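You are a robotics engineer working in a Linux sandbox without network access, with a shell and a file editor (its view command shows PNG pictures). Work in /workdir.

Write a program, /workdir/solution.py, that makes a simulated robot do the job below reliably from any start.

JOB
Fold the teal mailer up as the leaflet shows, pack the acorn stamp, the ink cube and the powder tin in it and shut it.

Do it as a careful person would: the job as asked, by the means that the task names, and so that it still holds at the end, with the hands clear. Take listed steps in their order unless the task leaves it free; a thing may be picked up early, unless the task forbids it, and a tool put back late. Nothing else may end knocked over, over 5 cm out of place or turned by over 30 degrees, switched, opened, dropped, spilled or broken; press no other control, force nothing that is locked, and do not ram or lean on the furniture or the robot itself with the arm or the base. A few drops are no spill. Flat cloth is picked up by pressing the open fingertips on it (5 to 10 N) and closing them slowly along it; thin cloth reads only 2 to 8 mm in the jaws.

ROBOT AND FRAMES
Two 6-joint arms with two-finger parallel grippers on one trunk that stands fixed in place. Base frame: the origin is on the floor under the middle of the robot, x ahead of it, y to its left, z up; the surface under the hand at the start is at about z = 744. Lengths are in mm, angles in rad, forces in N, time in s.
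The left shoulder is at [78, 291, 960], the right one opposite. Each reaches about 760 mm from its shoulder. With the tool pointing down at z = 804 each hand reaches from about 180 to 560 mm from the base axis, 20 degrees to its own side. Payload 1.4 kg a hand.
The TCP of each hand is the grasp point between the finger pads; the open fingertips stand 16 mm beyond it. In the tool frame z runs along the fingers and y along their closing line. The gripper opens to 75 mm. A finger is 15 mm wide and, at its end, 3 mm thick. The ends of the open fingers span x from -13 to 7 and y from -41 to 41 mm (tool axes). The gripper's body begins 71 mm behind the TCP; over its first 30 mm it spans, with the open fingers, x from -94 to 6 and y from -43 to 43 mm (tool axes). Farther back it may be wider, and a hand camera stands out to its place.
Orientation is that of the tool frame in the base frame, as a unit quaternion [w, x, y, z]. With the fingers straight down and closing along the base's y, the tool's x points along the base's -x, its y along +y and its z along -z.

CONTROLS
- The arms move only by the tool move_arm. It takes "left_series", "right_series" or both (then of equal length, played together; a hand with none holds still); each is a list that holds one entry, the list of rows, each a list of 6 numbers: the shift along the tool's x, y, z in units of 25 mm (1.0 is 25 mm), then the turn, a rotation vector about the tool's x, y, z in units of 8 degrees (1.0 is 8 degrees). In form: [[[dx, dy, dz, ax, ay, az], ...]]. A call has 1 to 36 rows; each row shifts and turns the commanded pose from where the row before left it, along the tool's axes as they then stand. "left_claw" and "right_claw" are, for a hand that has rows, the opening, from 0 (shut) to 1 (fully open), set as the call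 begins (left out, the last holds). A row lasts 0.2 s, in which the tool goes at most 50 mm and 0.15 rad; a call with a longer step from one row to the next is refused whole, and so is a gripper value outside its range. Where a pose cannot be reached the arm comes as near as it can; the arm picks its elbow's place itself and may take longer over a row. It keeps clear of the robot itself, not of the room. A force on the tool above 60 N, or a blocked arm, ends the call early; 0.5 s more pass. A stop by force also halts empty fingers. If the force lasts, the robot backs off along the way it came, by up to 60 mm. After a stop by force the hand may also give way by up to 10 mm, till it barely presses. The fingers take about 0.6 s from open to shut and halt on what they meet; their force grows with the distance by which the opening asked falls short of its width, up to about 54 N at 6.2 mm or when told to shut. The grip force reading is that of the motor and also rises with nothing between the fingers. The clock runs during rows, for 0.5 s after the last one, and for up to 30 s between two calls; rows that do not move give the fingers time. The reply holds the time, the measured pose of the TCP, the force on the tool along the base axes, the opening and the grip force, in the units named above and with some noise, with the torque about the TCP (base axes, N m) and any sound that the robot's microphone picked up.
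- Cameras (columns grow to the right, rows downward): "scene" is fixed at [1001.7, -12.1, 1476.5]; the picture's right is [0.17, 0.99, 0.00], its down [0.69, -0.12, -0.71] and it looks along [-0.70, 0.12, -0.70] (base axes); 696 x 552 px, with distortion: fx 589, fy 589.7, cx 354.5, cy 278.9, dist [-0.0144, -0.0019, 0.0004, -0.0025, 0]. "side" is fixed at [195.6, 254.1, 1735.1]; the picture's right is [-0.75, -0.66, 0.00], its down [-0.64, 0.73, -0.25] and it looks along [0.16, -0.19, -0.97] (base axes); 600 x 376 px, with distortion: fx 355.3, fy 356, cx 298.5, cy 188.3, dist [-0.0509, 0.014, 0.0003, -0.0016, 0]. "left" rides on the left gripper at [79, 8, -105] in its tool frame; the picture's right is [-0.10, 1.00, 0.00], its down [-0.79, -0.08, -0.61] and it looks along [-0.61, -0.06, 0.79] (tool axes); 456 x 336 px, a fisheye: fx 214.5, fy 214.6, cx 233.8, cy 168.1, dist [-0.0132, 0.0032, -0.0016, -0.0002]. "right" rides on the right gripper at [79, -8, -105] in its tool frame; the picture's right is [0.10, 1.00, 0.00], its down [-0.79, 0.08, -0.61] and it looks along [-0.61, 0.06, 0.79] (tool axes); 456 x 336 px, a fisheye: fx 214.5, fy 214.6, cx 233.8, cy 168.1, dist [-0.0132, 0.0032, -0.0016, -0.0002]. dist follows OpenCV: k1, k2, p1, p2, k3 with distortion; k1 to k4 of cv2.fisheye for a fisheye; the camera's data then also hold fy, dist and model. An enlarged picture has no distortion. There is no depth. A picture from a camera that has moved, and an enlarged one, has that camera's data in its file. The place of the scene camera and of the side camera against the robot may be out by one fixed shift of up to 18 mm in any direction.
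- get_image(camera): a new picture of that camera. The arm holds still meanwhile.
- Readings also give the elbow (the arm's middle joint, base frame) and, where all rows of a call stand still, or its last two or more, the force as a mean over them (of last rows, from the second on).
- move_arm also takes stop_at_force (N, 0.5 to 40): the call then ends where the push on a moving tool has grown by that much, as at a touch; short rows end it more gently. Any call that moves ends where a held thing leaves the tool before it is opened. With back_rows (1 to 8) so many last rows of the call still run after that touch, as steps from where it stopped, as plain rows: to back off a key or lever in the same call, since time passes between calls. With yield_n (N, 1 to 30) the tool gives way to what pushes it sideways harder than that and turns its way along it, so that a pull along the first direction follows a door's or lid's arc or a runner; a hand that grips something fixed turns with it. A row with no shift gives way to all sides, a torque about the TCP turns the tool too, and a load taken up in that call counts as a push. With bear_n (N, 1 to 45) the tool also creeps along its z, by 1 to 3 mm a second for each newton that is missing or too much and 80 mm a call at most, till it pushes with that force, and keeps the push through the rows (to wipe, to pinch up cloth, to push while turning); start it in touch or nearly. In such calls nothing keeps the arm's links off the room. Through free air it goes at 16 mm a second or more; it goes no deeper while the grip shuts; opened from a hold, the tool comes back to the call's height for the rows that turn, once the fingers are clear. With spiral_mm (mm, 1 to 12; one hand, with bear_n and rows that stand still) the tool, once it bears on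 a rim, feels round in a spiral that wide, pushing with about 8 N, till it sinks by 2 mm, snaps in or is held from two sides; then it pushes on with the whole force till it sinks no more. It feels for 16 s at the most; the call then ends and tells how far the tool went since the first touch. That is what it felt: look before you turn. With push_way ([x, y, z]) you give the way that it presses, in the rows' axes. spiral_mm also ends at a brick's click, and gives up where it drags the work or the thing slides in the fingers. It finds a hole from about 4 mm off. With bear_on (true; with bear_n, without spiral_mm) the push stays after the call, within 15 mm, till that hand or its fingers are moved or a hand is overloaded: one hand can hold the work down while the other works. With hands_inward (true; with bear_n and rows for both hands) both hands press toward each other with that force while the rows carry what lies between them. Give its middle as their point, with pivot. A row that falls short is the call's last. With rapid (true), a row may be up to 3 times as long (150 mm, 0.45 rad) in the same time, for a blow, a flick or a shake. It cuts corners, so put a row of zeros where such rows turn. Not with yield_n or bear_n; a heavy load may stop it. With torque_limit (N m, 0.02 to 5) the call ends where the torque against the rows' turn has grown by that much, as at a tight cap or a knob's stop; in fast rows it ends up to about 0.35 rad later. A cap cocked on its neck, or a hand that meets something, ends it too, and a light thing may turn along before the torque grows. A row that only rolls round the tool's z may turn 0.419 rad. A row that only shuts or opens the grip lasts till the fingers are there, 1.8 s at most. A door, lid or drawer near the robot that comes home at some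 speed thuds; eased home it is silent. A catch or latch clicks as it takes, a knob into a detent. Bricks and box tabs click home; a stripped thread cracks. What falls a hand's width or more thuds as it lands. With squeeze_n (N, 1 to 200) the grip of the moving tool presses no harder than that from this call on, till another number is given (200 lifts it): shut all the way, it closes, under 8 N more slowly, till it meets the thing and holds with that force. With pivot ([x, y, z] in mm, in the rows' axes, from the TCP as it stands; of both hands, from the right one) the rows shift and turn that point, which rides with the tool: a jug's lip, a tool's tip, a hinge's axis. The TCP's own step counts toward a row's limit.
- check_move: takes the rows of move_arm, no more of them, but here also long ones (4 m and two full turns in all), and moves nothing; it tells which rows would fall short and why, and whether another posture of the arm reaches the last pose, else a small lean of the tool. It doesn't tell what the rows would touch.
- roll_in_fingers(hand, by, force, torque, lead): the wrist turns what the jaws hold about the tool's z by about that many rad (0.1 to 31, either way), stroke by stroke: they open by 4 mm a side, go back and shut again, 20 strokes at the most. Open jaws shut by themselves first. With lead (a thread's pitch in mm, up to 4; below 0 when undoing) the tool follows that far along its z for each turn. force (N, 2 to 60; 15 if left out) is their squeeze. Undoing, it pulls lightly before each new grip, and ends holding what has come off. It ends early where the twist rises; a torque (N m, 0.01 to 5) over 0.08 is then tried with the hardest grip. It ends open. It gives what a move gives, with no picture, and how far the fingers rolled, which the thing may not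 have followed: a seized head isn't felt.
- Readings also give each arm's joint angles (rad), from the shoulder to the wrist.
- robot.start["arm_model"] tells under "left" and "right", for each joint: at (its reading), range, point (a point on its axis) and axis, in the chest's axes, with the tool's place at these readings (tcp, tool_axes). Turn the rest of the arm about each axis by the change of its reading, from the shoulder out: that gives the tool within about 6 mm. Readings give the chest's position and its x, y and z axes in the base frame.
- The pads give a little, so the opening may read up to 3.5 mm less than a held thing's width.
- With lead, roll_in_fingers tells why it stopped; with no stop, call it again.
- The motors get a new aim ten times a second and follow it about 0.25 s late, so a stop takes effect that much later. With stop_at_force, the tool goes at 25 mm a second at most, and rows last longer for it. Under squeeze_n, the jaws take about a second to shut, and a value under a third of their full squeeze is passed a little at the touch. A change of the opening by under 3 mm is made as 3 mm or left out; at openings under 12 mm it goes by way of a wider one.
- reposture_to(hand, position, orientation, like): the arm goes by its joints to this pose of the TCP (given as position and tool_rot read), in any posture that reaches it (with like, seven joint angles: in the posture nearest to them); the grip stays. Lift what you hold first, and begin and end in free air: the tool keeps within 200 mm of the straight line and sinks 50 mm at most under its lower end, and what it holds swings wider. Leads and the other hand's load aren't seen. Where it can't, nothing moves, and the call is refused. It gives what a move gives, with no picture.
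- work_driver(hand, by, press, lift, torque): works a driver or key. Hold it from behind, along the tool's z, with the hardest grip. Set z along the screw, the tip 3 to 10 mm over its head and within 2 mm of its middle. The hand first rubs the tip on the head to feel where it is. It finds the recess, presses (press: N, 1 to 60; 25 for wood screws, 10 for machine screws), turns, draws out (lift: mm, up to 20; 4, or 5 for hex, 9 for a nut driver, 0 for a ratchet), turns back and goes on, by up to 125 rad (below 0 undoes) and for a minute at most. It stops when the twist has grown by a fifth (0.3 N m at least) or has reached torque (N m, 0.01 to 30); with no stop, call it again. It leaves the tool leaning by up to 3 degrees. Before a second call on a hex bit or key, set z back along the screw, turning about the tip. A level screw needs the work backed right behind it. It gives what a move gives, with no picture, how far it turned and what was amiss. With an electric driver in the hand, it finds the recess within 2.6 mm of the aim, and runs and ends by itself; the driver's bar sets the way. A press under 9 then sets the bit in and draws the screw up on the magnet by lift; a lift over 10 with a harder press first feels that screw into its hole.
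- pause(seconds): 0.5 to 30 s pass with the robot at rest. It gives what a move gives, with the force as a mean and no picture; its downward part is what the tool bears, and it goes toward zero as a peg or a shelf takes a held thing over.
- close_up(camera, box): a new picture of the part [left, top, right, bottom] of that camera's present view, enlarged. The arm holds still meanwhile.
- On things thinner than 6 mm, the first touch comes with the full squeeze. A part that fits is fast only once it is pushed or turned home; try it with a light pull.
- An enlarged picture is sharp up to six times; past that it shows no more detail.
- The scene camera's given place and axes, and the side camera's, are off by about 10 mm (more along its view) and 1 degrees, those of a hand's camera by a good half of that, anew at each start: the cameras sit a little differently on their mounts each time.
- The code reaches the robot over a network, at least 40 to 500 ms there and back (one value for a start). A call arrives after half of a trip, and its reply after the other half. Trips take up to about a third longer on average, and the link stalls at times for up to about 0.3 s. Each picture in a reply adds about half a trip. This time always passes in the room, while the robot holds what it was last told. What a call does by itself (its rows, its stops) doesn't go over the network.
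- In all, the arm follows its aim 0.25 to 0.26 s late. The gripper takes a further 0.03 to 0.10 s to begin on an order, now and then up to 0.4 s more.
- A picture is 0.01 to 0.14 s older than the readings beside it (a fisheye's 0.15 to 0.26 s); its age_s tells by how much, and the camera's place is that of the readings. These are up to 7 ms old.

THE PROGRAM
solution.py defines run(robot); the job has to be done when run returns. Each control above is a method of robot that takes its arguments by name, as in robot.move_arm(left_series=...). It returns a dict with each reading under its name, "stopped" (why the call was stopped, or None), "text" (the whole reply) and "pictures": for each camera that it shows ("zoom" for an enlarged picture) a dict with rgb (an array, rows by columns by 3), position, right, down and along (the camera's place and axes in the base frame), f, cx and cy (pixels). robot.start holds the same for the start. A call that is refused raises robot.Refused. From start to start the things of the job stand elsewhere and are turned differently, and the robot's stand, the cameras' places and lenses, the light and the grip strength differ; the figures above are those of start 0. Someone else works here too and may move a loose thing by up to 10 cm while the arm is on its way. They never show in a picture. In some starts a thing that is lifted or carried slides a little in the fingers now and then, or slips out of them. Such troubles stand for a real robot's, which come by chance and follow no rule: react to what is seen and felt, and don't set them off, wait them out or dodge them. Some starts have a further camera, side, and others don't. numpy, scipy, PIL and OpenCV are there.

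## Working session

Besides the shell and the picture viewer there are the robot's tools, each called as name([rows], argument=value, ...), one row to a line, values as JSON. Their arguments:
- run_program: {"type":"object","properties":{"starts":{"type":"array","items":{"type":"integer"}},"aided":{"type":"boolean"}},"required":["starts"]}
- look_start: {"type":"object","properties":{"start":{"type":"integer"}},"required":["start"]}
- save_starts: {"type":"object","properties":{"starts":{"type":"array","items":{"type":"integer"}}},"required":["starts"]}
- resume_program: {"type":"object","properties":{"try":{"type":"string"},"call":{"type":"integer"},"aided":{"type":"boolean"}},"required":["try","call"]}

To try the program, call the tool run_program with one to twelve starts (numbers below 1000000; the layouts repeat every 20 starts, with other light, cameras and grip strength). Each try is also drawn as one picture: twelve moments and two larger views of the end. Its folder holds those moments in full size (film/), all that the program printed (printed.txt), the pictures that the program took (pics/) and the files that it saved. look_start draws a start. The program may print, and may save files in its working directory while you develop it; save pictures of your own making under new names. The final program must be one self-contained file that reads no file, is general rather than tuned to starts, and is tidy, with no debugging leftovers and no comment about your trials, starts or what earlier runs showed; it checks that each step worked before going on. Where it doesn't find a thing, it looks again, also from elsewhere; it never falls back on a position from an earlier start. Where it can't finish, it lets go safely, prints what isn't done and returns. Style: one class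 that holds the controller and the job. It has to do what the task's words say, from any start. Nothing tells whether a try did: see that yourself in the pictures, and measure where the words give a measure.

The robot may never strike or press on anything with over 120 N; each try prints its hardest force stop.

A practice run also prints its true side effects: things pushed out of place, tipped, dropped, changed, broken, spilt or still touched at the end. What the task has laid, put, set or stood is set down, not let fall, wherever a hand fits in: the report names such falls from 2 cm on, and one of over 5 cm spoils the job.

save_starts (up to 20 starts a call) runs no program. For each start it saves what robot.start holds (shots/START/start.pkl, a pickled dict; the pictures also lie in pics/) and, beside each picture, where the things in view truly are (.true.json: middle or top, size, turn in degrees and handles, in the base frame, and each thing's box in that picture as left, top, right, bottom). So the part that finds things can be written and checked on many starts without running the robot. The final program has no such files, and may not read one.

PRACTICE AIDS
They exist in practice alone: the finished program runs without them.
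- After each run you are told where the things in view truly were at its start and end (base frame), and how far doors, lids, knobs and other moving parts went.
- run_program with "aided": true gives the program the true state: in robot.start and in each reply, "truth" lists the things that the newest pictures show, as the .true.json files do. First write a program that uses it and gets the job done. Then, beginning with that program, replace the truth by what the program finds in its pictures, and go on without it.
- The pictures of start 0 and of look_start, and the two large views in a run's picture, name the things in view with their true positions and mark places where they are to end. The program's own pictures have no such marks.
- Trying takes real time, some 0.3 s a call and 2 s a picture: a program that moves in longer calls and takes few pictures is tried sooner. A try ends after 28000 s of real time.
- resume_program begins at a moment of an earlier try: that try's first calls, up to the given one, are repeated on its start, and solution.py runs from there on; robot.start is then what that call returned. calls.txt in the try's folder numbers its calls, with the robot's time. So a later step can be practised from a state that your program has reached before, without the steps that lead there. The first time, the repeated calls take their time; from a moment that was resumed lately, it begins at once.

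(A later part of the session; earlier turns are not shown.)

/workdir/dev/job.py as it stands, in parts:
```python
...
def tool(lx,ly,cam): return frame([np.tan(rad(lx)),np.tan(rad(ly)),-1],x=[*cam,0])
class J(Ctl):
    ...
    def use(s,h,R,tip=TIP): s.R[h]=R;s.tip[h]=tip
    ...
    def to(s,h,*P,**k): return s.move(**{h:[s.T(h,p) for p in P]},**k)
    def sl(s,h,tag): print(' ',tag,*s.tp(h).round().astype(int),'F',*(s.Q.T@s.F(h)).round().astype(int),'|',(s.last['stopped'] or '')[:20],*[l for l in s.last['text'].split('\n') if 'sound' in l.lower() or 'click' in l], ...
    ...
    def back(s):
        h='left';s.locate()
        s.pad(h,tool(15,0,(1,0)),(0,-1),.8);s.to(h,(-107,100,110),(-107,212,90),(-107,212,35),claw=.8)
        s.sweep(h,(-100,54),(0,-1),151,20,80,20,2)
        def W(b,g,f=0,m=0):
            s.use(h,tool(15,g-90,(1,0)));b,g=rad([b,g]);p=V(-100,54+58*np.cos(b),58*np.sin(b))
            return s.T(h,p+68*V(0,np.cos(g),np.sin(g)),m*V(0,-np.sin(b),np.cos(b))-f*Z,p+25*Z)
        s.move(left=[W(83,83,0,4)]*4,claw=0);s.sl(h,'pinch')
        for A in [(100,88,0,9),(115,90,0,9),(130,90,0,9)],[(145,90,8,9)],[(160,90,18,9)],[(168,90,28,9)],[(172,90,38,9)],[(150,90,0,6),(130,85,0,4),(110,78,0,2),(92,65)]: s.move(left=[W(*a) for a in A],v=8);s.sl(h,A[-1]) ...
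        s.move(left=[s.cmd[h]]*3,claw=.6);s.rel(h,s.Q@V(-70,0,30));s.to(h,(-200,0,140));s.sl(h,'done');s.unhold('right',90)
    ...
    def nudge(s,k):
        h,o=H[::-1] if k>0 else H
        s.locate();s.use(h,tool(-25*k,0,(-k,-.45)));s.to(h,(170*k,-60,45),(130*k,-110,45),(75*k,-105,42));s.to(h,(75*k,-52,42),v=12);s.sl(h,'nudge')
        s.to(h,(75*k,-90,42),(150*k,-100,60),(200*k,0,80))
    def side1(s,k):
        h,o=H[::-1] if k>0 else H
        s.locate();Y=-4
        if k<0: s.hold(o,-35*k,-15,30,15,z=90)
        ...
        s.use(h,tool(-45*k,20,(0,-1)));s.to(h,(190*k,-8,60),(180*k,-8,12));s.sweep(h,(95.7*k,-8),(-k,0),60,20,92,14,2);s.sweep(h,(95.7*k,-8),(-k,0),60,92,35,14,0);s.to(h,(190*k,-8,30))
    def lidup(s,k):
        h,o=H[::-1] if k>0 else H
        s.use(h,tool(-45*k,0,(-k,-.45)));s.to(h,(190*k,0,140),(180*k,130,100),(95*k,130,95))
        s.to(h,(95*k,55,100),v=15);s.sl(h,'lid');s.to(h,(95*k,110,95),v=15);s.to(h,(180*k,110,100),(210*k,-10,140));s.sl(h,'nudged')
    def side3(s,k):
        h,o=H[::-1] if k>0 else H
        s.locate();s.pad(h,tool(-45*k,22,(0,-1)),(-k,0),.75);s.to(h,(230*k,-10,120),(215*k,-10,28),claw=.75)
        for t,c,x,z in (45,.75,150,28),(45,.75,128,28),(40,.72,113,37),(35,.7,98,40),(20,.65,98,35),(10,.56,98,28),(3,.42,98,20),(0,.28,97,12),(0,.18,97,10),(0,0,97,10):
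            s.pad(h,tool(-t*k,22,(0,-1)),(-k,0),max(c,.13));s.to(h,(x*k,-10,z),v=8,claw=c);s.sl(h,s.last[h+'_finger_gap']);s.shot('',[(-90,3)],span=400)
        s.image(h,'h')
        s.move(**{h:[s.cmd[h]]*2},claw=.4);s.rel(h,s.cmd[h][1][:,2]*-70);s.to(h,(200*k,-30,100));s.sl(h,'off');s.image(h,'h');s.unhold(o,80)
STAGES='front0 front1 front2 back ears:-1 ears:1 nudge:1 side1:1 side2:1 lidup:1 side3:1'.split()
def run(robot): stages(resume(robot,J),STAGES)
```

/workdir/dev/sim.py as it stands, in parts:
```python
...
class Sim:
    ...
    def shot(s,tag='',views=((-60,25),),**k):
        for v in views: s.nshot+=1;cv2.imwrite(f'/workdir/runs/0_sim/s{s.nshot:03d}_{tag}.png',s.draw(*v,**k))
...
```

```bash
cd /workdir && cat dev/sim.py dev/kin.py dev/s dev/mont.py dev/col.py
```

```text
"""offline MuJoCo replica. usage: sim.py [-p x,y,yaw] [-f stage] [-t stage] [-q]   (exp.run is played; -f resumes before that stage)"""
import sys,mujoco,time,io,contextlib,glob
from lib import *
import col,dry
from scipy.spatial import ConvexHull
S=lambda a,k=1e-3:' '.join('%.6g'%x for x in np.ravel(a)*k)
def rect(a,b,c,d): return [(a,c),(b,c),(b,d),(a,d)]
def panels():
    P={'':(None,None,None,0,[rect(-87.3,87.3,-54,54)]+[rect(87.3*k,95.7*k,*y) for k in(-1,1) for y in((-54,-40),(-17,17),(40,54))]+[rect(92*k,95.7*k,-40,40) for k in(-1,1)])}
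    P['front wall']=('',(0,-54),(-1,0),187,[rect(-93.7,93.7,-111.5,-54)])
    P['back wall']=('',(0,54),(1,0),187,[rect(-93.7,93.7,54,112)])
    P['lid']=('back wall',(0,112),(1,0),171,[rect(-85.5,85.5,112,217)])
    P['tuck flap']=('lid',(0,217),(1,0),161,[[(-80.5,217),(80.5,217),(80.5,248),(74,263.5),(58.5,270),(-58.5,270),(-74,263.5),(-80.5,248)]])
    for n,k in('left ',-1),('right ',1):
        m=lambda p,j=1:[(k*x,j*y) for x,y in p]
        P[n+'lid wing']=('lid',(84.4*k,0),(0,-k),96,[m([(84.4,210),(134,194),(134,160),(120,136),(100,119),(84.4,114)])])
        for w,j in('front',-1),('back',1): P[n+w+' ear']=(w+' wall',(92.4*k,0),(0,-k),53,[m([(92.4,57.6),(143,60),(143,94),(118,108),(92.4,110)],j)])
        P[n+'outer wall']=('',(95.7*k,0),(0,-k),111,[m(rect(95.7,154,-55.5,55.5))])
        P[n+'wall top']=(n+'outer wall',(154*k,0),(0,-k),108,[m(rect(154,160.6,-51,51))])
        P[n+'inner wall']=(n+'wall top',(160.6*k,0),(0,-k),102,[m([(160.6,-51),(217,-48.5),(217,48.5),(160.6,51)]),m(rect(217,220.3,20,38)),m(rect(217,220.3,-38,-20))])
    return P
PAN=panels()
def mesh(A,pts): A.append(f'<mesh name="m{len(A)}" vertex="{S(pts)}"/>');return f'type="mesh" mesh="m{len(A)-1}"'
def build(arms,x,y,yaw,z,items):
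    A=[];act=[];eq=[]
    def pan(n):
        par,o,ax,L,polys=PAN[n];s=f'<body name="p{n}"'+(f' pos="{S([x,y,z+.1])}" euler="0 0 {yaw}"><freejoint/>' if par is None else f'><joint name="{n}" pos="{S([*o,0])}" axis="{S([*ax,0],1)}" armature="3e-4" damping="{L*4e-5}" frictionloss="{L*.135e-3}" solreffriction=".004 1" solimpfriction=".99 .99 .001" stiffness="1" range="-120 178"/>')
        for i,p in enumerate(polys):
            t=.9 if 'inner' in n and i else 1.5
            s+=f'<geom name="{"".join(w[0] for w in n.split()) or "floor"}{"tab" if t<1 else ""}#{i}" {mesh(A,[(*q,h) for q in p for h in(-t,t)])} density="180" friction=".45" contype="1" conaffinity="15"/>'
        return s+''.join(pan(c) for c in PAN if PAN[c][0]==n)+'</body>'
    W=pan('')
    for h,bit in zip(H,(2,4)):
        a=arms[h];F=dry.frames(a,a.at);cc=f'contype="{bit}" conaffinity="{14-bit}" mass="0"';c=h[0].upper()
        for j in range(6):
            W+=f'<body gravcomp="1"><inertial pos="{S(a.pt[min(j+1,5)])}" mass="{[.3,1,.7,.4,.3,.5][j]}" diaginertia=".001 .001 .001"/><joint name="{h}{j}" pos="{S(a.pt[j])}" axis="{S(a.ax[j],1)}" damping="{Ctl.K[j]*9e-5}" frictionloss="{[.6,.6,.6,.08,.06,.03][j]}" armature=".003"/>'
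            act.append(f'<position joint="{h}{j}" kp="{Ctl.K[j]/1e3}"/>')
            for i,(l,p,q,ra,rb) in enumerate(col.CAP[:5]):
                if l==j-1: W+=f'<geom name="{c}{["upper","elbow","fore","j4","j5"][i]}" type="capsule" size="{(ra+rb)/2e3}" fromto="{S([F[l][0]+F[l][1]@p,F[l][0]+F[l][1]@q])}" {cc} friction=".6"/>'
        W+=f'<body name="{h}" pos="{S(a.tcp)}" quat="{S(np.roll(Rot.from_matrix(a.R0).as_quat(),1),1)}"><geom name="{c}body" type="box" pos="-.044 0 -.08" size=".05 .044 .01" {cc} friction=".6"/><geom name="{c}motor" type="capsule" fromto="-.044 0 -.1 -.044 0 -.165" size=".03" {cc}  friction=".6"/><geom name="{c}cam" type="box" pos=".088 0 -.12" size=".014 .02 .014" {cc} friction=".6"/><geom name="{c}rod" type="capsule" fromto="-.02 0 -.125 .088 0 -.12" size=".006" {cc} friction=".6"/>'
        for k in 1,-1:
            lv=[(16,-7,0,2.5),(-11,-30,0,7),(-42,-60,1,20),(-56,-94,1,26),(-70,-94,1,27)]
            W+=f'<body gravcomp="1"><inertial pos="0 0 -.03" mass=".06" diaginertia="4e-5 4e-5 4e-5"/><joint name="{h}f{k}" type="slide" axis="0 {k} 0" range="0 .0375" damping="100" armature=".3"/>'
            for i in range(4): W+=f'<geom name="{c}{"pad" if i==0 else "fin"}{"+-"[k<0]}#{i}" {mesh(A,[(xx,k*yy,l[0]) for l in lv[i:i+2] for xx in(l[1],6.7) for yy in l[2:]])} {cc} friction="{1 if i==0 else .7}" condim="4"/>'
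            W+='</body>'
        act.append(f'<position joint="{h}f1" kp="35000" forcerange="-100 100"/>');eq.append(f'<joint joint1="{h}f1" joint2="{h}f-1" solref=".004 1" solimp=".999 .999 .001"/>')
        W+='</body>'*7
    for t in items:
        sz=np.array(t['size'])/2;W+=f'<body name="{t["name"]}" pos="{S([*t["centre"][:2],z-1.5+sz[2]])}" euler="0 0 {t["yaw"]}"><freejoint/><geom name="{t["name"].split()[1]}" '+(f'type="cylinder" size="{S(sz[1:])}"' if 'tin' in t['name'] else f'type="box" size="{S(sz)}"')+' mass=".025" friction=".5" contype="8" conaffinity="15"/></body>'
    return mujoco.MjModel.from_xml_string(f'''<mujoco><option timestep=".002" cone="elliptic" impratio="100" integrator="implicitfast"/><default><geom solref=".008 1" solimp=".9 .98 .001"/></default><asset>{"".join(A)}</asset>
<worldbody><geom name="table" type="plane" pos="0 0 {(z-1.5)/1e3}" size="1 1 1" friction=".5" contype="8" conaffinity="15"/>{W}</worldbody><contact>{"".join(f'<exclude body1="p" body2="p{n}"/>' for n in PAN if ' ear' in n)}</contact><equality>{"".join(eq)}</equality><actuator>{"".join(act)}</actuator></mujoco>''')
class Sim:
    Refused=ValueError
    def __init__(s,x,y,yaw,z=737,start=14,verbose=True):
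        st=pickle.load(open(f'/workdir/shots/{start}/start.pkl','rb'));s.A={h:Arm(st['arm_model'][h],np.array(st['chest position'])) for h in H};s.verbose=verbose;s.z=z
        s.items=[dict(name='acorn stamp',centre=[485,-214],size=[50,38,20],yaw=34),dict(name='ink cube',centre=[522,-275],size=[36,36,18],yaw=20),dict(name='powder tin',centre=[549,-341],size=[43,43,18],yaw=0)]
        s.m=m=build(s.A,x,y,yaw,z,s.items);m.dof_armature[:6]=[.2]*3+[1e-3]*3;s.d=d=mujoco.MjData(m);mujoco.mj_setConst(m,d);s.N=list(PAN)[1:]
        s.jid=np.array([m.joint(n).id for n in s.N]);s.qa=m.jnt_qposadr[s.jid];s.L=np.array([PAN[n][3] for n in s.N])
        s.st=dict(rest=np.zeros(16),anchor=np.zeros(16),E=np.full(16,9.),P={h:s.A[h].fk(s.A[h].at) for h in H},q={h:s.A[h].at for h in H},g={h:1. for h in H},gc={h:1. for h in H},lock={h:0 for h in H})
        s.ja={h:[m.joint(f'{h}{j}').qposadr[0] for j in range(6)] for h in H}
        for h in H: d.joint(h+'f1').qpos=d.joint(h+'f-1').qpos=.0375
        s.gn=[m.geom(i).name.split('#')[0] for i in range(m.ngeom)];s.con={};s.warn=set();s.tick({});s.base=st;s.start=dict(st,**s.rep());s.start['clock']=0;s.nshot=0
    def q(s,h): return s.d.qpos[s.ja[h]]+s.A[h].at
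    def force(s,h):
        J=s.A[h].jac(s.q(h))[2];return -np.linalg.solve(J.T,Ctl.K*(s.st['q'][h]-s.q(h))-Ctl.K*.09*s.d.qvel[s.m.joint(h+'0').dofadr[0]:][:6])[:3]
    def tick(s,q1,T=.2):
        m,d,t=s.m,s.d,s.st;q0=dict(t['q']);n=int(round(T/.02));f=np.zeros(6)
        for i in range(n):
            for k,h in enumerate(H):
                if h in q1: t['q'][h]=q0[h]+(q1[h]-q0[h])*(i+1)/n
                t['gc'][h]+=np.clip((t['g'][h] or -.1)-t['gc'][h],-.033,.033)
                d.ctrl[7*k:7*k+6]=t['q'][h]-s.A[h].at;d.ctrl[7*k+6]=.0375*t['gc'][h]
            a=np.degrees(d.qpos[s.qa]);up=.5*(a-9)>np.maximum(t['rest'],0);t['anchor'][up]=.5*(a[up]-9)
            r=np.where(up,t['anchor'],np.minimum(t['rest'],t['anchor']+np.where(t['anchor']>5,.25,.5)*(a-t['anchor']+9+.25*t['anchor'])));t['rest']=r=np.where(r<0,np.maximum(r,np.minimum(0,a-t['E'])),r)
            t['E']=np.maximum(t['E'],np.abs(a-r));m.qpos_spring[s.qa]=np.radians(r);m.jnt_stiffness[s.jid]=1.35e-3*s.L/np.radians(t['E'])*(.8+.2*np.sqrt(t['E']/30))
            mujoco.mj_step(m,d,10)
            if i%3==0:
                for c,(g1,g2) in enumerate(d.contact.geom):
                    a,b=sorted([s.gn[g1],s.gn[g2]])
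                    if b=='table' and a[0] not in 'LR' or a=='table': continue
                    mujoco.mj_contactForce(m,d,c,f)
                    if f[0]>.25: s.con[a+'/'+b]=max(s.con.get(a+'/'+b,0),f[0])
    def rep(s,stop=None):
        d=s.d;r=dict(stopped=stop,text='',clock=round(d.time,1))
        for h in H:
            p,R=s.A[h].fk(s.q(h));r.update({h+'_position':p,h+'_tool_rot':np.roll(Rot.from_matrix(R).as_quat(),1),h+'_joint angles':np.insert(s.q(h),2,0),h+'_finger_gap':round(d.joint(h+'f1').qpos[0]*2e3,1),h+'_force':s.force(h),h+'_finger_force':0})
        def thing(n,b): R=b.xmat.reshape(3,3);return dict(name=n,centre=list(b.xpos*1e3),yaw=np.degrees(np.arctan2(R[1,0],R[0,0])),tilt=np.degrees(np.arccos(min(1,R[2,2]))))
        r['truth']=[thing('teal mailer',d.body('p'))]+[dict(name='teal mailer '+n,now=round(a,1)) for n,a in zip(s.N,np.degrees(d.qpos[s.qa]).tolist())]+[dict(thing(t['name'],d.body(t['name'])),size=t['size']) for t in s.items]
        return r
    def move_arm(s,**k):
        hs=[h for h in H if h+'_series' in k];t=s.st;stop=None
        for h in hs: t['g'][h]=k.get(h+'_claw',t['g'][h])
        for i in range(len(k[hs[0]+'_series'][0])):
            q={}
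            for h in hs:
                r=np.array(k[h+'_series'][0][i]);p,R=t['P'][h];t['P'][h]=p+R@r[:3]*25,R@rotv(np.radians(r[3:]*8))
                assert np.linalg.norm(r[:3])<=2 and np.radians(np.linalg.norm(r[3:])*8)<=.15
                q[h],e=s.A[h].ik(*t['P'][h],t['q'][h])
                if e>2: s.warn.add('!IK')
            s.tick(q)
            B={h:col.spheres(dry.frames(s.A[h],t['q'][h]),6,75*t['g'][h]) for h in H};dd=col.pairs(*B.values())[:10,:10]
            if dd.min()<15: s.warn.add('!ARM%d-%d'%np.unravel_index(dd.argmin(),dd.shape))
            for h in hs:
                P,r=B[h]
                if min((np.hypot(np.maximum(P[3:,:,0]-160,0),np.maximum(np.abs(P[3:,:,2]-835)-35,0))-r[3:]).min(),(np.linalg.norm(P[4:,:,:2]-s.A[h].pt[0,:2],axis=-1)-r[4:]).min()-65)<10: s.warn.add('!PLATE')
            if max(np.linalg.norm(s.force(h)) for h in hs)>65:
                stop='force';s.warn.add('!FORCE')
                for h in hs: t['q'][h]=s.q(h);t['P'][h]=s.A[h].fk(s.q(h))
                break
        s.tick({},.5);return s.rep(stop)
    def flush(s):
        o=' '.join([f'{k}:{v:.0f}' for k,v in s.con.items() if k not in getattr(s,'prev',{}) or v>2*s.prev[k]+3]+sorted(s.warn));s.prev=s.con;s.con={};s.warn=set();return o
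    def pause(s,seconds): s.tick({},seconds);return s.rep()
    def get_image(s,**k): return dict(s.rep(),pictures=dict(s.base['pictures'],zoom=s.base['pictures']['scene']))
    close_up=get_image
    def draw(s,az=-60,el=25,W=520,span=520):
        m,d=s.m,s.d;C=d.body('p').xpos*1e3+[0,0,90];R=d.body('p').xmat.reshape(3,3);a=np.arctan2(R[1,0],R[0,0])+np.radians(az);e=np.radians(el)
        n=np.array([np.cos(a)*np.cos(e),np.sin(a)*np.cos(e),np.sin(e)]);u=np.array([-np.sin(a),np.cos(a),0]);B=np.array([u,np.cross(u,n),n])*W/span
        im=np.full((W*4//5,W,3),235,'u1');zb=np.full(im.shape[:2],-1e9);ball=Rot.random(40,1).apply([1,0,0])
        for g in range(1,m.ngeom):
            z=m.geom_size[g];ty=m.geom_type[g];i=m.geom_dataid[g]
            P=m.mesh_vert[m.mesh_vertadr[i]:][:m.mesh_vertnum[i]] if ty==7 else np.array([(a,b,c) for a in(-1,1) for b in(-1,1) for c in(-1,1)])*z if ty==6 else np.vstack([(ball*z[0] if ty==3 else [(z[0]*np.cos(t),z[0]*np.sin(t),0) for t in np.arange(16)*np.pi/8])+np.array([0,0,k*z[1]]) for k in(-1,1)])
            P=((P@d.geom_xmat[g].reshape(3,3).T+d.geom_xpos[g])*1e3-C)@B.T+[W/2,W*.4,0];hull=ConvexHull(P)
            c=np.array({'L':(90,90,200),'R':(200,130,90)}.get(s.gn[g][0],(130+sum(map(ord,s.gn[g]))*37%90,210,60)))
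            for f,q in zip(hull.simplices,hull.equations):
                if q[2]<.02: continue
                lo=np.clip(P[f,:2].min(0),0,[W,W*.8]).astype(int);hi=np.clip(P[f,:2].max(0)+2,0,[W,W*.8]).astype(int)
                if (hi<=lo).any(): continue
                k=np.zeros((hi-lo)[::-1],'u1');cv2.fillConvexPoly(k,np.round((P[f,:2]-lo)*16).astype('i4'),1,shift=4);Y,X=np.nonzero(k);X+=lo[0];Y+=lo[1]
                D=np.clip(-(q[0]*X+q[1]*Y+q[3])/q[2],P[f,2].min(),P[f,2].max());ok=D>zb[Y,X];zb[Y[ok],X[ok]]=D[ok];im[Y[ok],X[ok]]=c*(.55+.45*(q[:3]@unit([.4,-.7,.6])))
        return im
    def shot(s,tag='',views=((-60,25),),**k):
        for v in views: s.nshot+=1;cv2.imwrite(f'/workdir/runs/0_sim/s{s.nshot:03d}_{tag}.png',s.draw(*v,**k))
    def dump(s): return dict(st=s.st,qpos=s.d.qpos.copy(),time=s.d.time)
    def load(s,k): s.st=k['st'];s.d.qpos[:]=k['qpos'];s.d.time=k['time'];s.tick({})
if __name__=='__main__':
    import argparse,importlib
    a=argparse.ArgumentParser();a.add_argument('-p',default='374,121,-84');a.add_argument('-f');a.add_argument('-t');a.add_argument('-m',default='job');a=a.parse_args()
    job=importlib.import_module(a.m);D='/workdir/runs/0_sim';os.makedirs(D,exist_ok=True);os.chdir(D)
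    for f in glob.glob('s*'): os.remove(f)
    sys.excepthook=lambda t,*a:r.shot('fail',[(-60,25),(-150,25)]) if t is Blocked else sys.__excepthook__(t,*a)
    r=Sim(*map(float,a.p.split(',')));c=job.J(r);N=job.STAGES;c.save=lambda *a:0;t0=time.time()
    i=N.index(a.f) if a.f else 0
    if i: k,d=pickle.load(open(f'k_{a.p}_{N[i-1]}.pkl','rb'));r.load(k);c.__dict__.update(d)
    for n in N[i:N.index(a.t)+1 if a.t else None]:
        print('==',n);w=n.split(':');getattr(c,w[0])(*map(int,w[1:]));c.call('pause',seconds=.5);c.ang(n==(a.t or N[-1]))
        d=c.__getstate__();d['log']=[];d.pop('save');pickle.dump((r.dump(),d),open(f'k_{a.p}_{n}.pkl','wb'))
    print('clock',c.last['clock'],'real',round(time.time()-t0))
import numpy as np
from scipy.spatial.transform import Rotation as Rot

def rotv(v): return Rot.from_rotvec(v).as_matrix()
def logr(R): return Rot.from_matrix(R).as_rotvec()
def quat(q): return Rot.from_quat([q[1],q[2],q[3],q[0]]).as_matrix()
def axrot(a,t):
    K=np.array([[0,-a[2],a[1]],[a[2],0,-a[0]],[-a[1],a[0],0]])
    return np.eye(3)+np.sin(t)*K+(1-np.cos(t))*K@K
class Arm:
    def __init__(s,m,chest):
        i=[0,1,3,4,5,6]
        s.at=np.array(m['at'])[i];s.rng=np.array(m['range'])[i]
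        s.pt=np.array(m['point'])[i]+chest;s.ax=np.array(m['axis'])[i];s.ax/=np.linalg.norm(s.ax,axis=1)[:,None]
        s.tcp=np.array(m['tcp'])+chest
        s.R0=Rot.from_matrix(np.array(m['tool_axes']).T).as_matrix()
    def fk(s,q,full=False):
        R=np.eye(3);t=np.zeros(3);P=[];A=[]
        for k in range(6):
            P.append(R@s.pt[k]+t);A.append(R@s.ax[k])
            Q=axrot(s.ax[k],q[k]-s.at[k])
            t=t+R@(s.pt[k]-Q@s.pt[k]);R=R@Q
        p=R@s.tcp+t
        if full: return p,R@s.R0,np.array(P),np.array(A)
        return p,R@s.R0
    def jac(s,q):
        p,R,P,A=s.fk(q,True)
        return p,R,np.vstack([np.cross(A,p-P).T,A.T])
    def ik(s,p,R,q,n=40):
        q=np.array(q,float)
        for _ in range(n):
            p0,R0,J=s.jac(q)
            e=np.r_[p-p0,200*logr(R@R0.T)];J[3:]*=200
            if np.linalg.norm(e)<.05: break
            d=np.linalg.solve(J.T@J+100*np.eye(6),J.T@e)
            d*=min(1,.5/np.abs(d).max())
            q=np.clip(q+d,s.rng[:,0],s.rng[:,1])
        p0,R0=s.fk(q)
        return q,np.linalg.norm(np.r_[p-p0,200*logr(R@R0.T)])
#!/bin/bash
cd /workdir/dev; OMP_NUM_THREADS=1 python sim.py "$@" | sed 's/ {}//;s/ |  */ | /' | cut -c1-170 | grep -v '| *$' | grep -v '^ *$'
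import sys,glob,cv2,numpy as np,os
# usage: mont.py [run|-] [pattern] [cols] [width] [gamma]
a=sys.argv[1:]+[None]*5
run=sorted(glob.glob('/workdir/runs/*'),key=lambda x:int(os.path.basename(x).split('_')[0]))[-1] if a[0] in(None,'-') else glob.glob(f'/workdir/runs/{a[0]}_*')[0]
fs=sorted(f for p in (a[1] or 's*').split(',') for f in glob.glob(f'{run}/{p}.png'));cols=int(a[2] or 3);W=int(a[3] or 520);g=float(a[4] or .75)
ims=[]
for f in fs:
    im=cv2.imread(f);k=min(W/im.shape[1],W*.78/im.shape[0]);im=cv2.resize(im,None,fx=k,fy=k,interpolation=cv2.INTER_AREA if k<1 else cv2.INTER_CUBIC)
    im=(255*(im/255)**g).astype('u1');o=np.zeros((int(W*.78)+1,W+1,3),'u1');o[:im.shape[0],:im.shape[1]]=im
    cv2.putText(o,os.path.basename(f)[:-4],(3,14),0,.5,(0,0,255),2);ims.append(o)
cols=min(cols,len(ims))
while len(ims)%cols: ims.append(0*ims[0])
cv2.imwrite('/workdir/v/a.png',np.vstack([np.hstack(ims[i:i+cols]) for i in range(0,len(ims),cols)]));print(run,len(fs))
import numpy as np
# link, end a, end b, radius a, radius b
CAP=[(0,(0,0,0),(264,0,0),40,40),(1,(0,0,0),(60,0,45),42,42),(1,(60,0,45),(256,0,0),42,44),(2,(0,0,0),(45,0,-70),34,32),(2,(0,0,-72),(72,0,-74),30,33),
 (3,(-44,0,-165),(-44,0,-95),32,32),(3,(-80,-30,-72),(-80,30,-72),15,15),(3,(-8,-30,-72),(-8,30,-72),15,15),(3,(-44,-30,-74),(-44,30,-74),15,15),
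 (3,(-20,0,-125),(88,0,-120),8,18),(3,(0,39,14),(-12,45,-55),4,18),(3,(0,-39,14),(-12,-45,-55),4,18),(3,(0,39,14),(-75,45,-60),4,15),(3,(0,-39,14),(-75,-45,-60),4,15)]
def spheres(F,n=9,gap=75):
    t=np.linspace(0,1,n)[:,None];P=[];r=[]
    for i,(l,a,b,ra,rb) in enumerate(CAP):
        o,R=F[l];x=np.array(a)*(1-t)+np.array(b)*t
        if i>=10: x[:,1]-=np.sign(x[:,1])*(75-gap)/2
        P.append(o+x@R.T);r.append(ra+(rb-ra)*t[:,0])
    return np.array(P),np.array(r)
def pairs(a,b):
    d=np.linalg.norm(a[0][:,None,:,None]-b[0][None,:,None,:],axis=-1)-a[1][:,None,:,None]-b[1][None,:,None,:]
    return d.min((2,3))
if __name__=='__main__':
    import pickle,collections
    D,B,OK=pickle.load(open('/workdir/v/col.pkl','rb'));g=collections.defaultdict(list)
    for F in D:
        d=pairs(spheres(F['left']),spheres(F['right']));g[tuple(sorted(map(int,np.unravel_index(d.argmin(),d.shape))))].append(round(d.min()))
    for k in sorted(g): print(k,sorted(g[k]))
    print('ok',sorted(round(pairs(spheres(F['left']),spheres(F['right'])).min()) for F in OK))
    from scipy.optimize import least_squares
    S=[spheres(list(F.values())[0]) for F in B]
    def res(v): return [(np.hypot(np.maximum(P[3:,:,0]-v[0],0),np.maximum(np.abs(P[3:,:,2]-v[1])-25,0))-r[3:]).min()-20 for P,r in S]
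    v=least_squares(res,[130,860],loss='soft_l1',f_scale=3);print(v.x,np.sort(np.round(v.fun)))
```

View /workdir/start0/pics/000_scene.png

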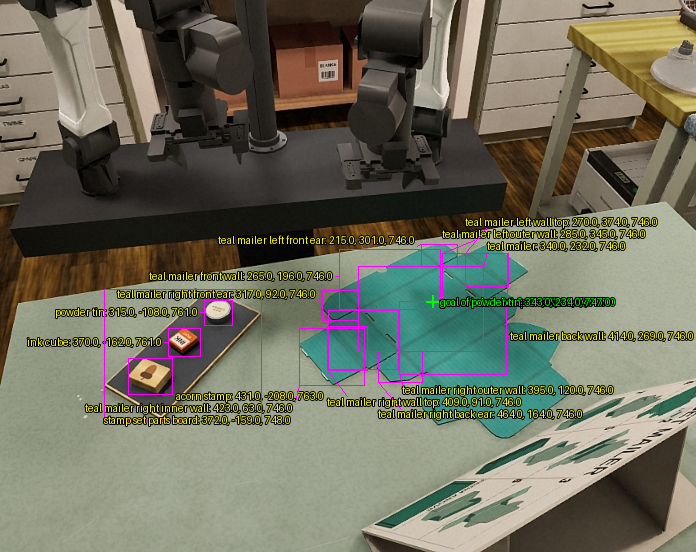

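View /workdir/v/leaf.png

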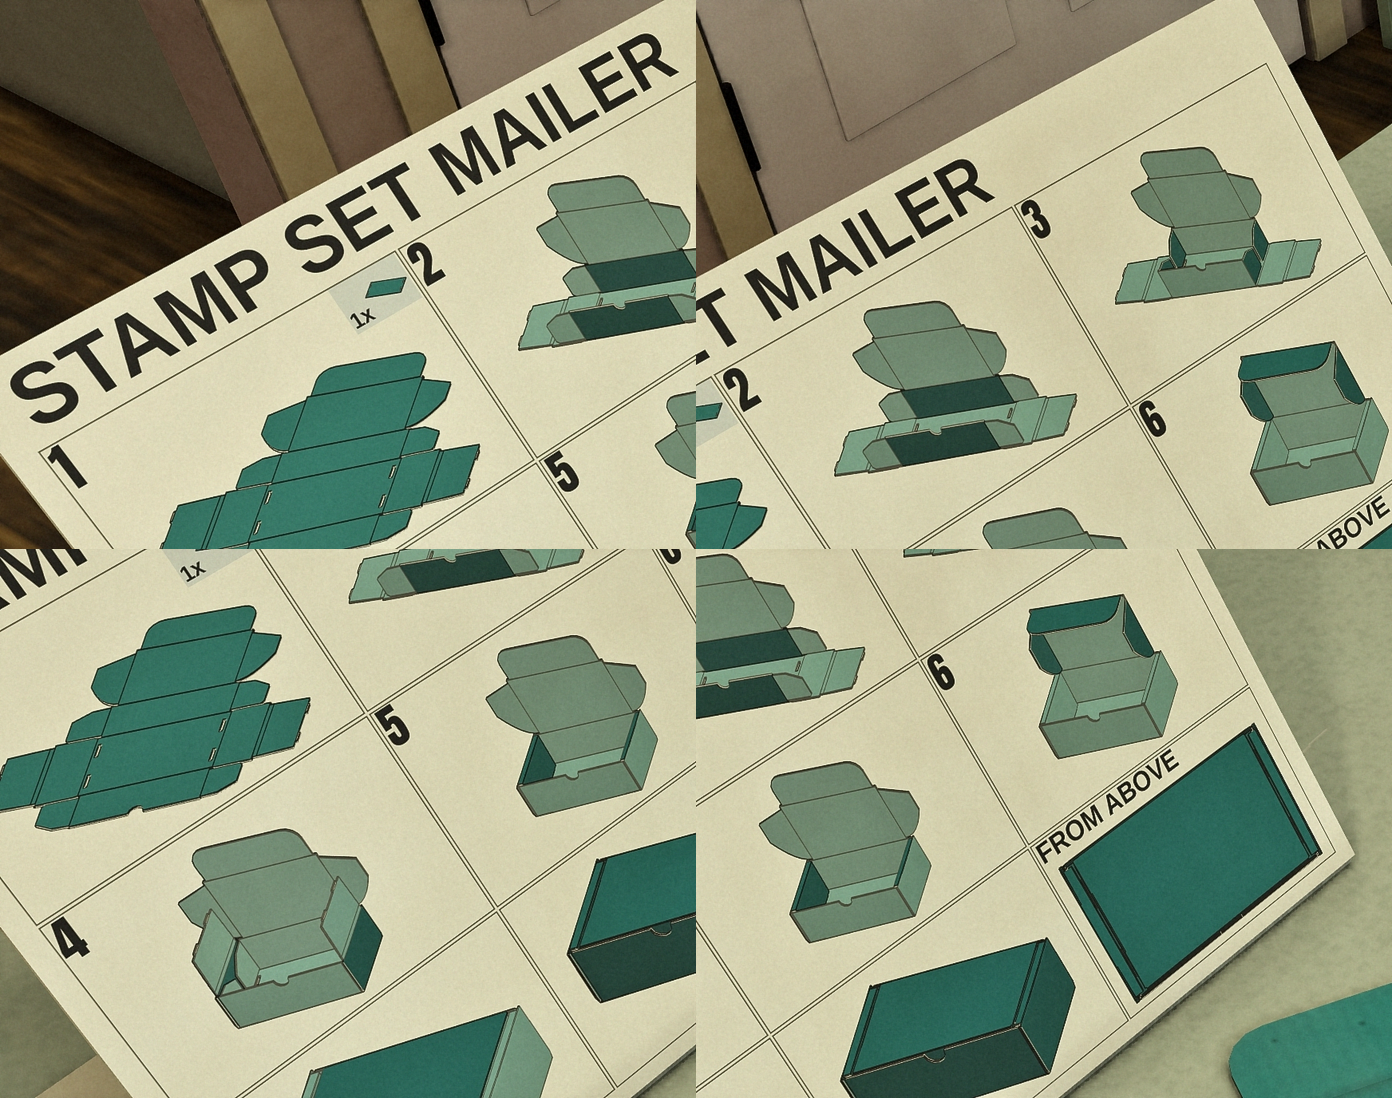

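```bash
cd /workdir && nproc && free -g | head -2 && sed -i 's/\[(150,90,0,6),(130,85,0,4),(110,78,0,2),(92,65)\]/[(150,90,0,6),(130,85,0,4),(110,80,0,2),(100,78)]/' dev/job.py && time dev/s -t ears:1
```

```text
2
               total        used        free      shared  buff/cache   available
Mem:               3           0           3           0           0           3
== front0
  hold 30 85 5 F -1 1 28 | X=374 Y=121 Z=737 yaw=-84 {Rpad-/bw:18 Rpad+/bw:10}
  push -0.9 -41 -111 -1 F 1 -10 2 | {Lpad-/table:8 Lpad-/fw:5}
  up -44 -100 55 F 1 -9 -1 | fw=4 bw=18 X=378 Z=754 tilt=19
  up -44 -36 137 F 0 -8 5 | bw=54 X=399 Y=125 Z=781 tilt=55
  off -45 -44 146 F 0 2 -1 | fw=0 bw=19 X=378 Y=123 Z=755 tilt=19
== front1
  56 -43 -24 115 F 0 -3 -2 | fw=3 bw=55 X=398 Y=125 Z=782 tilt=56 {Lfin-/fw:1 Lpad-/fw:2}
  pinch -44 -14 120 F 0 0 -3 | fw=5 bw=58 X=401 tilt=59 {Lpad-/fw:39 Lpad+/fw:47 Lfin+/fw:14}
  half -44 -43 83 F 2 1 3 | fw=50 bw=29 X=382 Y=123 Z=764 tilt=29 {Lfin-/fw:12}
  flat -45 -51 31 F 1 2 0 | fw=89 bw=22 X=378 Z=737 tilt=1
  hold 133 0 2 F -4 1 37 | rwt=2 Y=126 {Rpad+/row:33 Rpad-/row:4}
 fw=58 Y=124
== front2
  135 -21 -35 32 F 1 -8 9 | fw=124 X=380
  (145, 15) -21 -29 26 F 3 -6 10 | fw=138 {lfe/low:1 rfe/row:1}
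  (160, 25) -21 -22 15 F 4 -3 16 | fw=161 lfe=-15 rfe=-15 {lfe/low:31 rfe/row:31}
  (168, 35) -21 -20 6 F 6 0 16 | fw=176 lfe=-32 rfe=-32
  (172, 45) -21 -20 4 F 5 0 31 | fw=179 lfe=-35 rfe=-35 {Lpad-/floor:6}
  done -25 -69 100 F -1 2 -2 | fw=92 lfe=-15 rfe=-15
== back
  80 -102 87 130 F -3 5 2 | bw=73 l=7 llw=2 {Lpad+/llw:1 Lpad-/llw:3}
  pinch -101 66 126 F -2 3 2 | bw=79 l=3 llw=-2 X=374 yaw=-82 {Lpad-/llw:41 Lpad+/llw:38}
  (130, 90, 0, 9) -98 1 115 F -1 4 9 | bw=124 l=-37 llw=-6 X=364 Y=120 yaw=-78
  (145, 90, 8, 9) -99 -15 98 F 4 1 11 | bw=144 l=-59 llw=-8 X=362 {lbe/low:5 rbe/row:5 Lfin+/llw:9 Lfin-/llw:7}
  (160, 90, 18, 9) -100 -24 80 F 7 0 13 | bw=163 l=-78 lbe=-19 rbe=-19 {lbe/low:31 rbe/row:31}
  (168, 90, 28, 9) -103 -27 66 F 13 1 11 | bw=177 l=-92 lbe=-33 rbe=-33
  (172, 90, 38, 9) -105 -27 64 F 11 1 27 | bw=179 l=-94 rbe=-35 {lbe/llw:3 floor/l:5}
  (100, 78) -109 45 123 F -4 -3 2 | bw=99 l=-24 llw=-4 lbe=-14 rbe=-15 X=370 Z=740 yaw=-81
  done -199 -1 140 F 1 3 0 | fw=90 bw=89 l=-40 llw=1 Z=737
== ears:-1
  hold 34 -6 5 F -3 3 29 | rwt=0 X=372 Y=123 {Rpad-/floor:23 Rpad+/floor:5}
  ear -62 -43 20 F -4 4 -1 | fw=81 lfe=171 {Lpad-/lfe:3 Lpad+/lfe:3}
  off -150 0 89 F 0 0 -2 | lfe=86
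  ear -63 48 23 F -6 -3 4 | bw=77 l=-42 lbe=164 {Lfin+/lbe:0 Lpad+/lbe:4 Lpad-/lbe:3 lbe/low:2}
  off -150 1 89 F 1 1 -2 | bw=79 lbe=84
 X=369 Y=119
== ears:1
  hold -36 -8 5 F 3 3 27 | {Lpad+/floor:37 Lpad-/floor:8}
  ear 63 -43 20 F 3 4 0 | rfe=168 {Rfin+/rfe:1 Rpad+/rfe:3 Rpad-/rfe:3}
  off 149 0 89 F -1 0 -1 | rfe=85
  ear 65 49 23 F 6 -3 3 | bw=74 rbe=164 {Rpad-/rbe:4 Rpad+/rbe:3}
  off 150 1 89 F 0 2 -1 | bw=78 rbe=83
 fw=82 bw=78 l=-43 lfe=85 lbe=83 rfe=85 rbe=83 X=370 Y=119 Z=737 yaw=-81
clock 174.3 real 22
real	0m22.228s
user	0m22.010s
sys	0m0.129s
```

```bash
cd /workdir && time dev/s -f nudge:1 && python dev/mont.py 0 's*' 5 300 1
```

```text
== nudge:1
  nudge 75 -63 43 F 0 -6 2 | fw=94 {Lpad+/floor:24 Lpad-/floor:6 Rpad+/fw:3 Lfin-/fw:2}
== side1:1
  push -0.8 216 -4 -1 F 9 -1 1 | fw=92 {Rpad-/table:4 Rpad-/riw:4}
  up 214 -4 20 F 9 1 0 | row=5 rwt=5 riw=5
  up 188 -4 50 F 6 -1 3 | row=0 rwt=14 riw=47
  off 195 -4 62 F -1 1 -1 | rwt=2 riw=18
  62 180 -8 35 F 5 0 0 | row=3 rwt=12 riw=45 {Rpad-/riw:3}
  pinch 173 -6 41 F 1 1 0 | row=8 {Rpad-/riw:29 Rpad+/riw:30 Rfin-/riwtab:11 Rfin+/riwtab:7}
  (3, 112, -8) 141 -6 44 F 10 0 2 | rwt=65 riw=41 Y=121
  (80, 112, 0) 95 -6 94 F 7 -2 -5 | fw=90 rfe=88 rbe=85 row=75 rwt=24 riw=14 {rfe/row:1 rbe/row:0}
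  (40, 90) 139 -6 79 F -3 4 -1 | row=42 rwt=29 riw=19 {Rpad+/riwtab:3 Rpad-/riwtab:1}
  off 140 -17 117 F 1 1 -1 | row=35
== side2:1
  (135, 55, 10, 4, 3) 131 -7 58 F 5 -1 5 | rwt=56 riw=38 {Rfin+/riwtab:1 Rpad-/riw:6}
  (128, 40, 10, 4, 6) 132 -7 41 F 7 0 8 | row=22 rwt=83 riw=45 {Rpad+/riw:2 rbe/riw:2 rbe/riwtab:1}
  (130, 25, 10, 5, 8) 134 -7 24 F 5 1 7 | rbe=88 row=7 rwt=105 {rfe/riwtab:1}
  (132, 16, 10, 7, 9) 134 -7 15 F 6 1 7 | row=0 rwt=115
  (160, 75, 10) 159 -7 75 F -2 1 -1 | rbe=84 row=32 rwt=59 riw=22
  92 99 -10 44 F 6 -1 2 | rbe=89 row=88 {Rpad+/row:1 Rpad-/row:4 rfe/row:0 rbe/row:1}
  35 136 -9 23 F -1 -1 1 | rbe=84 row=43
== lidup:1
  lid 96 55 99 F 1 4 0 | bw=84 l=-47 rlw=-4 X=376 Y=127 yaw=-76 {Rpad-/rlw:11 Rpad+/rlw:2}
== side3:1
  56.2 150 -11 29 F 2 -1 2 | fw=88 row=53 rwt=65 riw=24 {Rpad+/riw:1}
  56.2 129 -11 29 F 3 -1 2 | row=70 rwt=68 {rbe/row:0}
  54.0 114 -9 37 F 2 0 0 | rwt=70 riw=26 {rfe/row:0}
  52.7 106 -9 38 F 5 -1 2 | rbe=87 row=78 {Rpad-/row:4}
  48.8 100 -8 37 F 4 -2 3 | rbe=89 row=86 rwt=79 riw=30
  42.0 99 -7 31 F 4 -2 4 | row=88 rwt=91 riw=35
  31.7 98 -6 26 F 4 -3 7 | rwt=99 riw=46 {rbe/riw:4 rfe/riw:1 rbe/rwt:6}
  21.8 97 -6 25 F 5 -5 17 | rfe=90 row=90 riw=61 {floor/riwtab:3 Rfin-/row:2}
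  17.3 95 -6 25 F 2 -4 19 | rwt=85 riw=80 {floor/riwtab:10 Rpad-/row:29 Rfin-/row:16 Rpad+/riw:47}
  7.9 98 -6 24 F 3 -5 19 | rwt=72 riw=108 {Rfin+/riw:16 rfe/riw:4 rbe/riw:4}
  off 200 -30 100 F -2 2 0 | rwt=86 riw=93
 fw=88 bw=84 l=-46 lfe=84 lbe=82 rlw=-4 rfe=90 rbe=89 row=89 rwt=86 riw=93 X=374 Y=128 Z=737 yaw=-75
clock 260.3 real 8
/workdir/runs/0_sim 10
real	0m8.179s
user	0m8.121s
sys	0m0.056s
```

View /workdir/v/a.png

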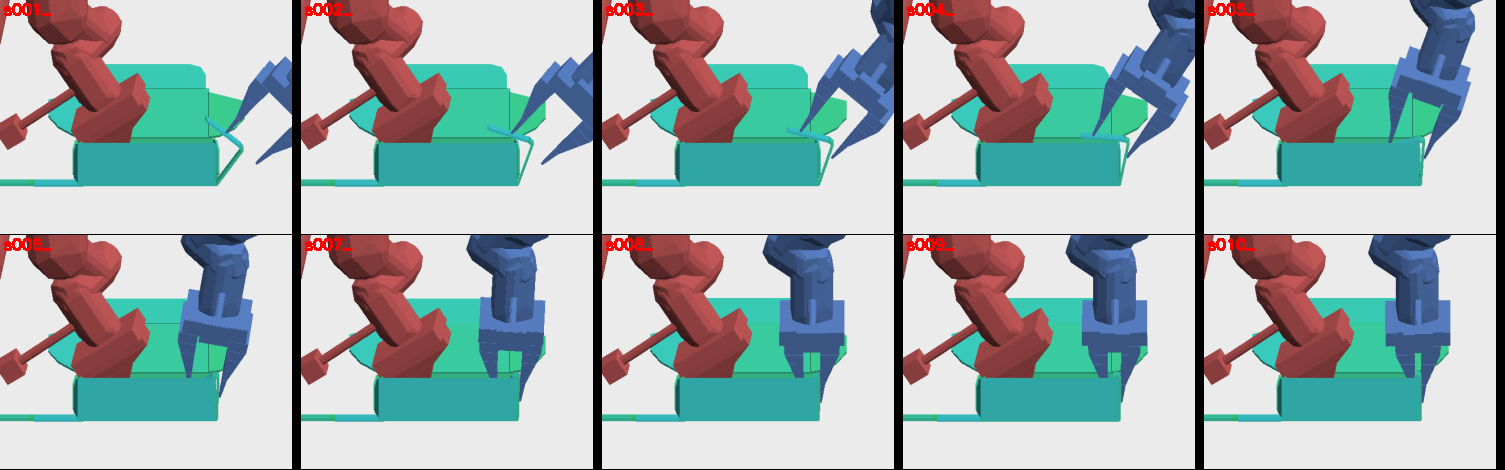

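```bash
cd /workdir && python - <<'E'
import re
s=open('dev/job.py').read()
s=s.replace("[(100,88,0,9),(115,90,0,9),(130,90,0,9)],[(145,90,8,9)],[(160,90,18,9)],[(168,90,28,9)],[(172,90,38,9)],[(150,90,0,6),(130,85,0,4),(110,80,0,2),(100,78)]","[(100,100,3),(115,115,5),(125,122,8)],[(140,112,13)],[(155,98,22)],[(166,90,34)],[(172,90,45)],[(150,90,6),(130,88,4),(110,86,0),(100,82)]")
s=s.replace("""        s.to(h,(75*k,-90,42),(150*k,-100,60),(200*k,0,80))
""","""        s.to(h,(75*k,-90,42),(150*k,-100,60),(200*k,0,80))
        s.use(h,tool(-68*k,0,(0,-1)));s.to(h,(190*k,80,60),(150*k,88,28),(78*k,88,28));s.to(h,(78*k,50,28),v=12);s.sl(h,'nudge');s.shot('',[(0,10),(90,10)])
        s.to(h,(78*k,80,28),(150*k,85,28),(190*k,60,80))
""")
s=s.replace(" side2:1 lidup:1 side3:1"," side2:1 side3:1")
s=s[:s.index("    def lidup")]+s[s.index("    def side3"):]
open('dev/job.py','w').write(s)
E
dev/s -f back
```

```text
== back
  80 -102 87 130 F -3 5 2 | bw=73 l=7 llw=2 {Rpad+/row:35 Rpad-/row:5 Lpad+/llw:1 Lpad-/llw:3}
  pinch -101 66 126 F -2 3 2 | bw=79 l=3 llw=-2 X=374 yaw=-82 {Lpad-/llw:41 Lpad+/llw:38}
  (125, 122, 8) -100 -5 113 F -3 -2 12 | bw=100 l=24 llw=0
  (140, 112, 13) -101 13 117 F -2 2 18 | bw=88 l=30
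  (155, 98, 22) -104 52 109 F 3 9 17 | bw=54 l=57 llw=2
  (166, 90, 34) -124 39 68 F 3 7 8 | bw=3 l=95 llw=-10 X=342 Y=118 yaw=-70
  (172, 90, 45) -125 34 64 F 2 4 29 | bw=0 l=98 X=339 {Lfin+/llw:12 Lfin-/llw:12}
  (100, 82) -110 44 120 F -2 -1 0 | bw=36 l=45 llw=-17 rbe=2 row=6 Y=114 Z=747 yaw=-68 tilt=6
  done -199 -1 140 F 1 3 0 | fw=90 bw=34 l=42 llw=-4 rbe=0 row=0 Z=737 tilt=0
== ears:-1
  hold 34 -6 5 F -3 3 29 | rwt=0 Y=118 {Rpad-/floor:24 Rpad+/floor:5}
!! unreachable left 14.9 [-0.24, 0.3, 3.05, -0.34, 0.97, 1.24]
!! unreachable left 5.9 [0.18, 0.26, 2.76, -0.1, 1.18, 1.71]
  ear -63 -44 19 F -4 5 -1 | fw=80 lfe=171 {Lpad-/lfe:3 Lpad+/lfe:3 Rfin+/fw:0 !IK !PLATE}
  off -150 0 89 F 2 1 -3 | lfe=86
  ear -56 50 28 F -1 -1 2 | l=44 lbe=48 {Lpad-/lbe:3 Lpad+/lbe:7}
 X=337 Y=114
== ears:1
  hold -36 -9 5 F 4 3 27 | fw=82 bw=36 {Lpad+/floor:36 Lpad-/floor:9 !PLATE}
  ear 63 -43 20 F 4 4 0 | rfe=167 {Rfin+/rfe:1 Rpad+/rfe:3 Rpad-/rfe:3}
  off 150 0 89 F -1 0 -1 | rfe=84
!! unreachable right 3.5 [0.42, 1.57, 0.24, 1.31, 0.96, 1.11]
  ear 60 51 28 F 2 -2 1 | rbe=28 {Rpad+/rbe:19 Rpad-/rbe:1 !FORCE !IK}
== nudge:1
  nudge 75 -62 43 F -1 -6 2 | fw=94 {Rpad+/fw:3 Lfin-/fw:3}
!! unreachable right 26.4 [0.45, 1.67, 0.24, 1.07, 0.39, 0.17]
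```

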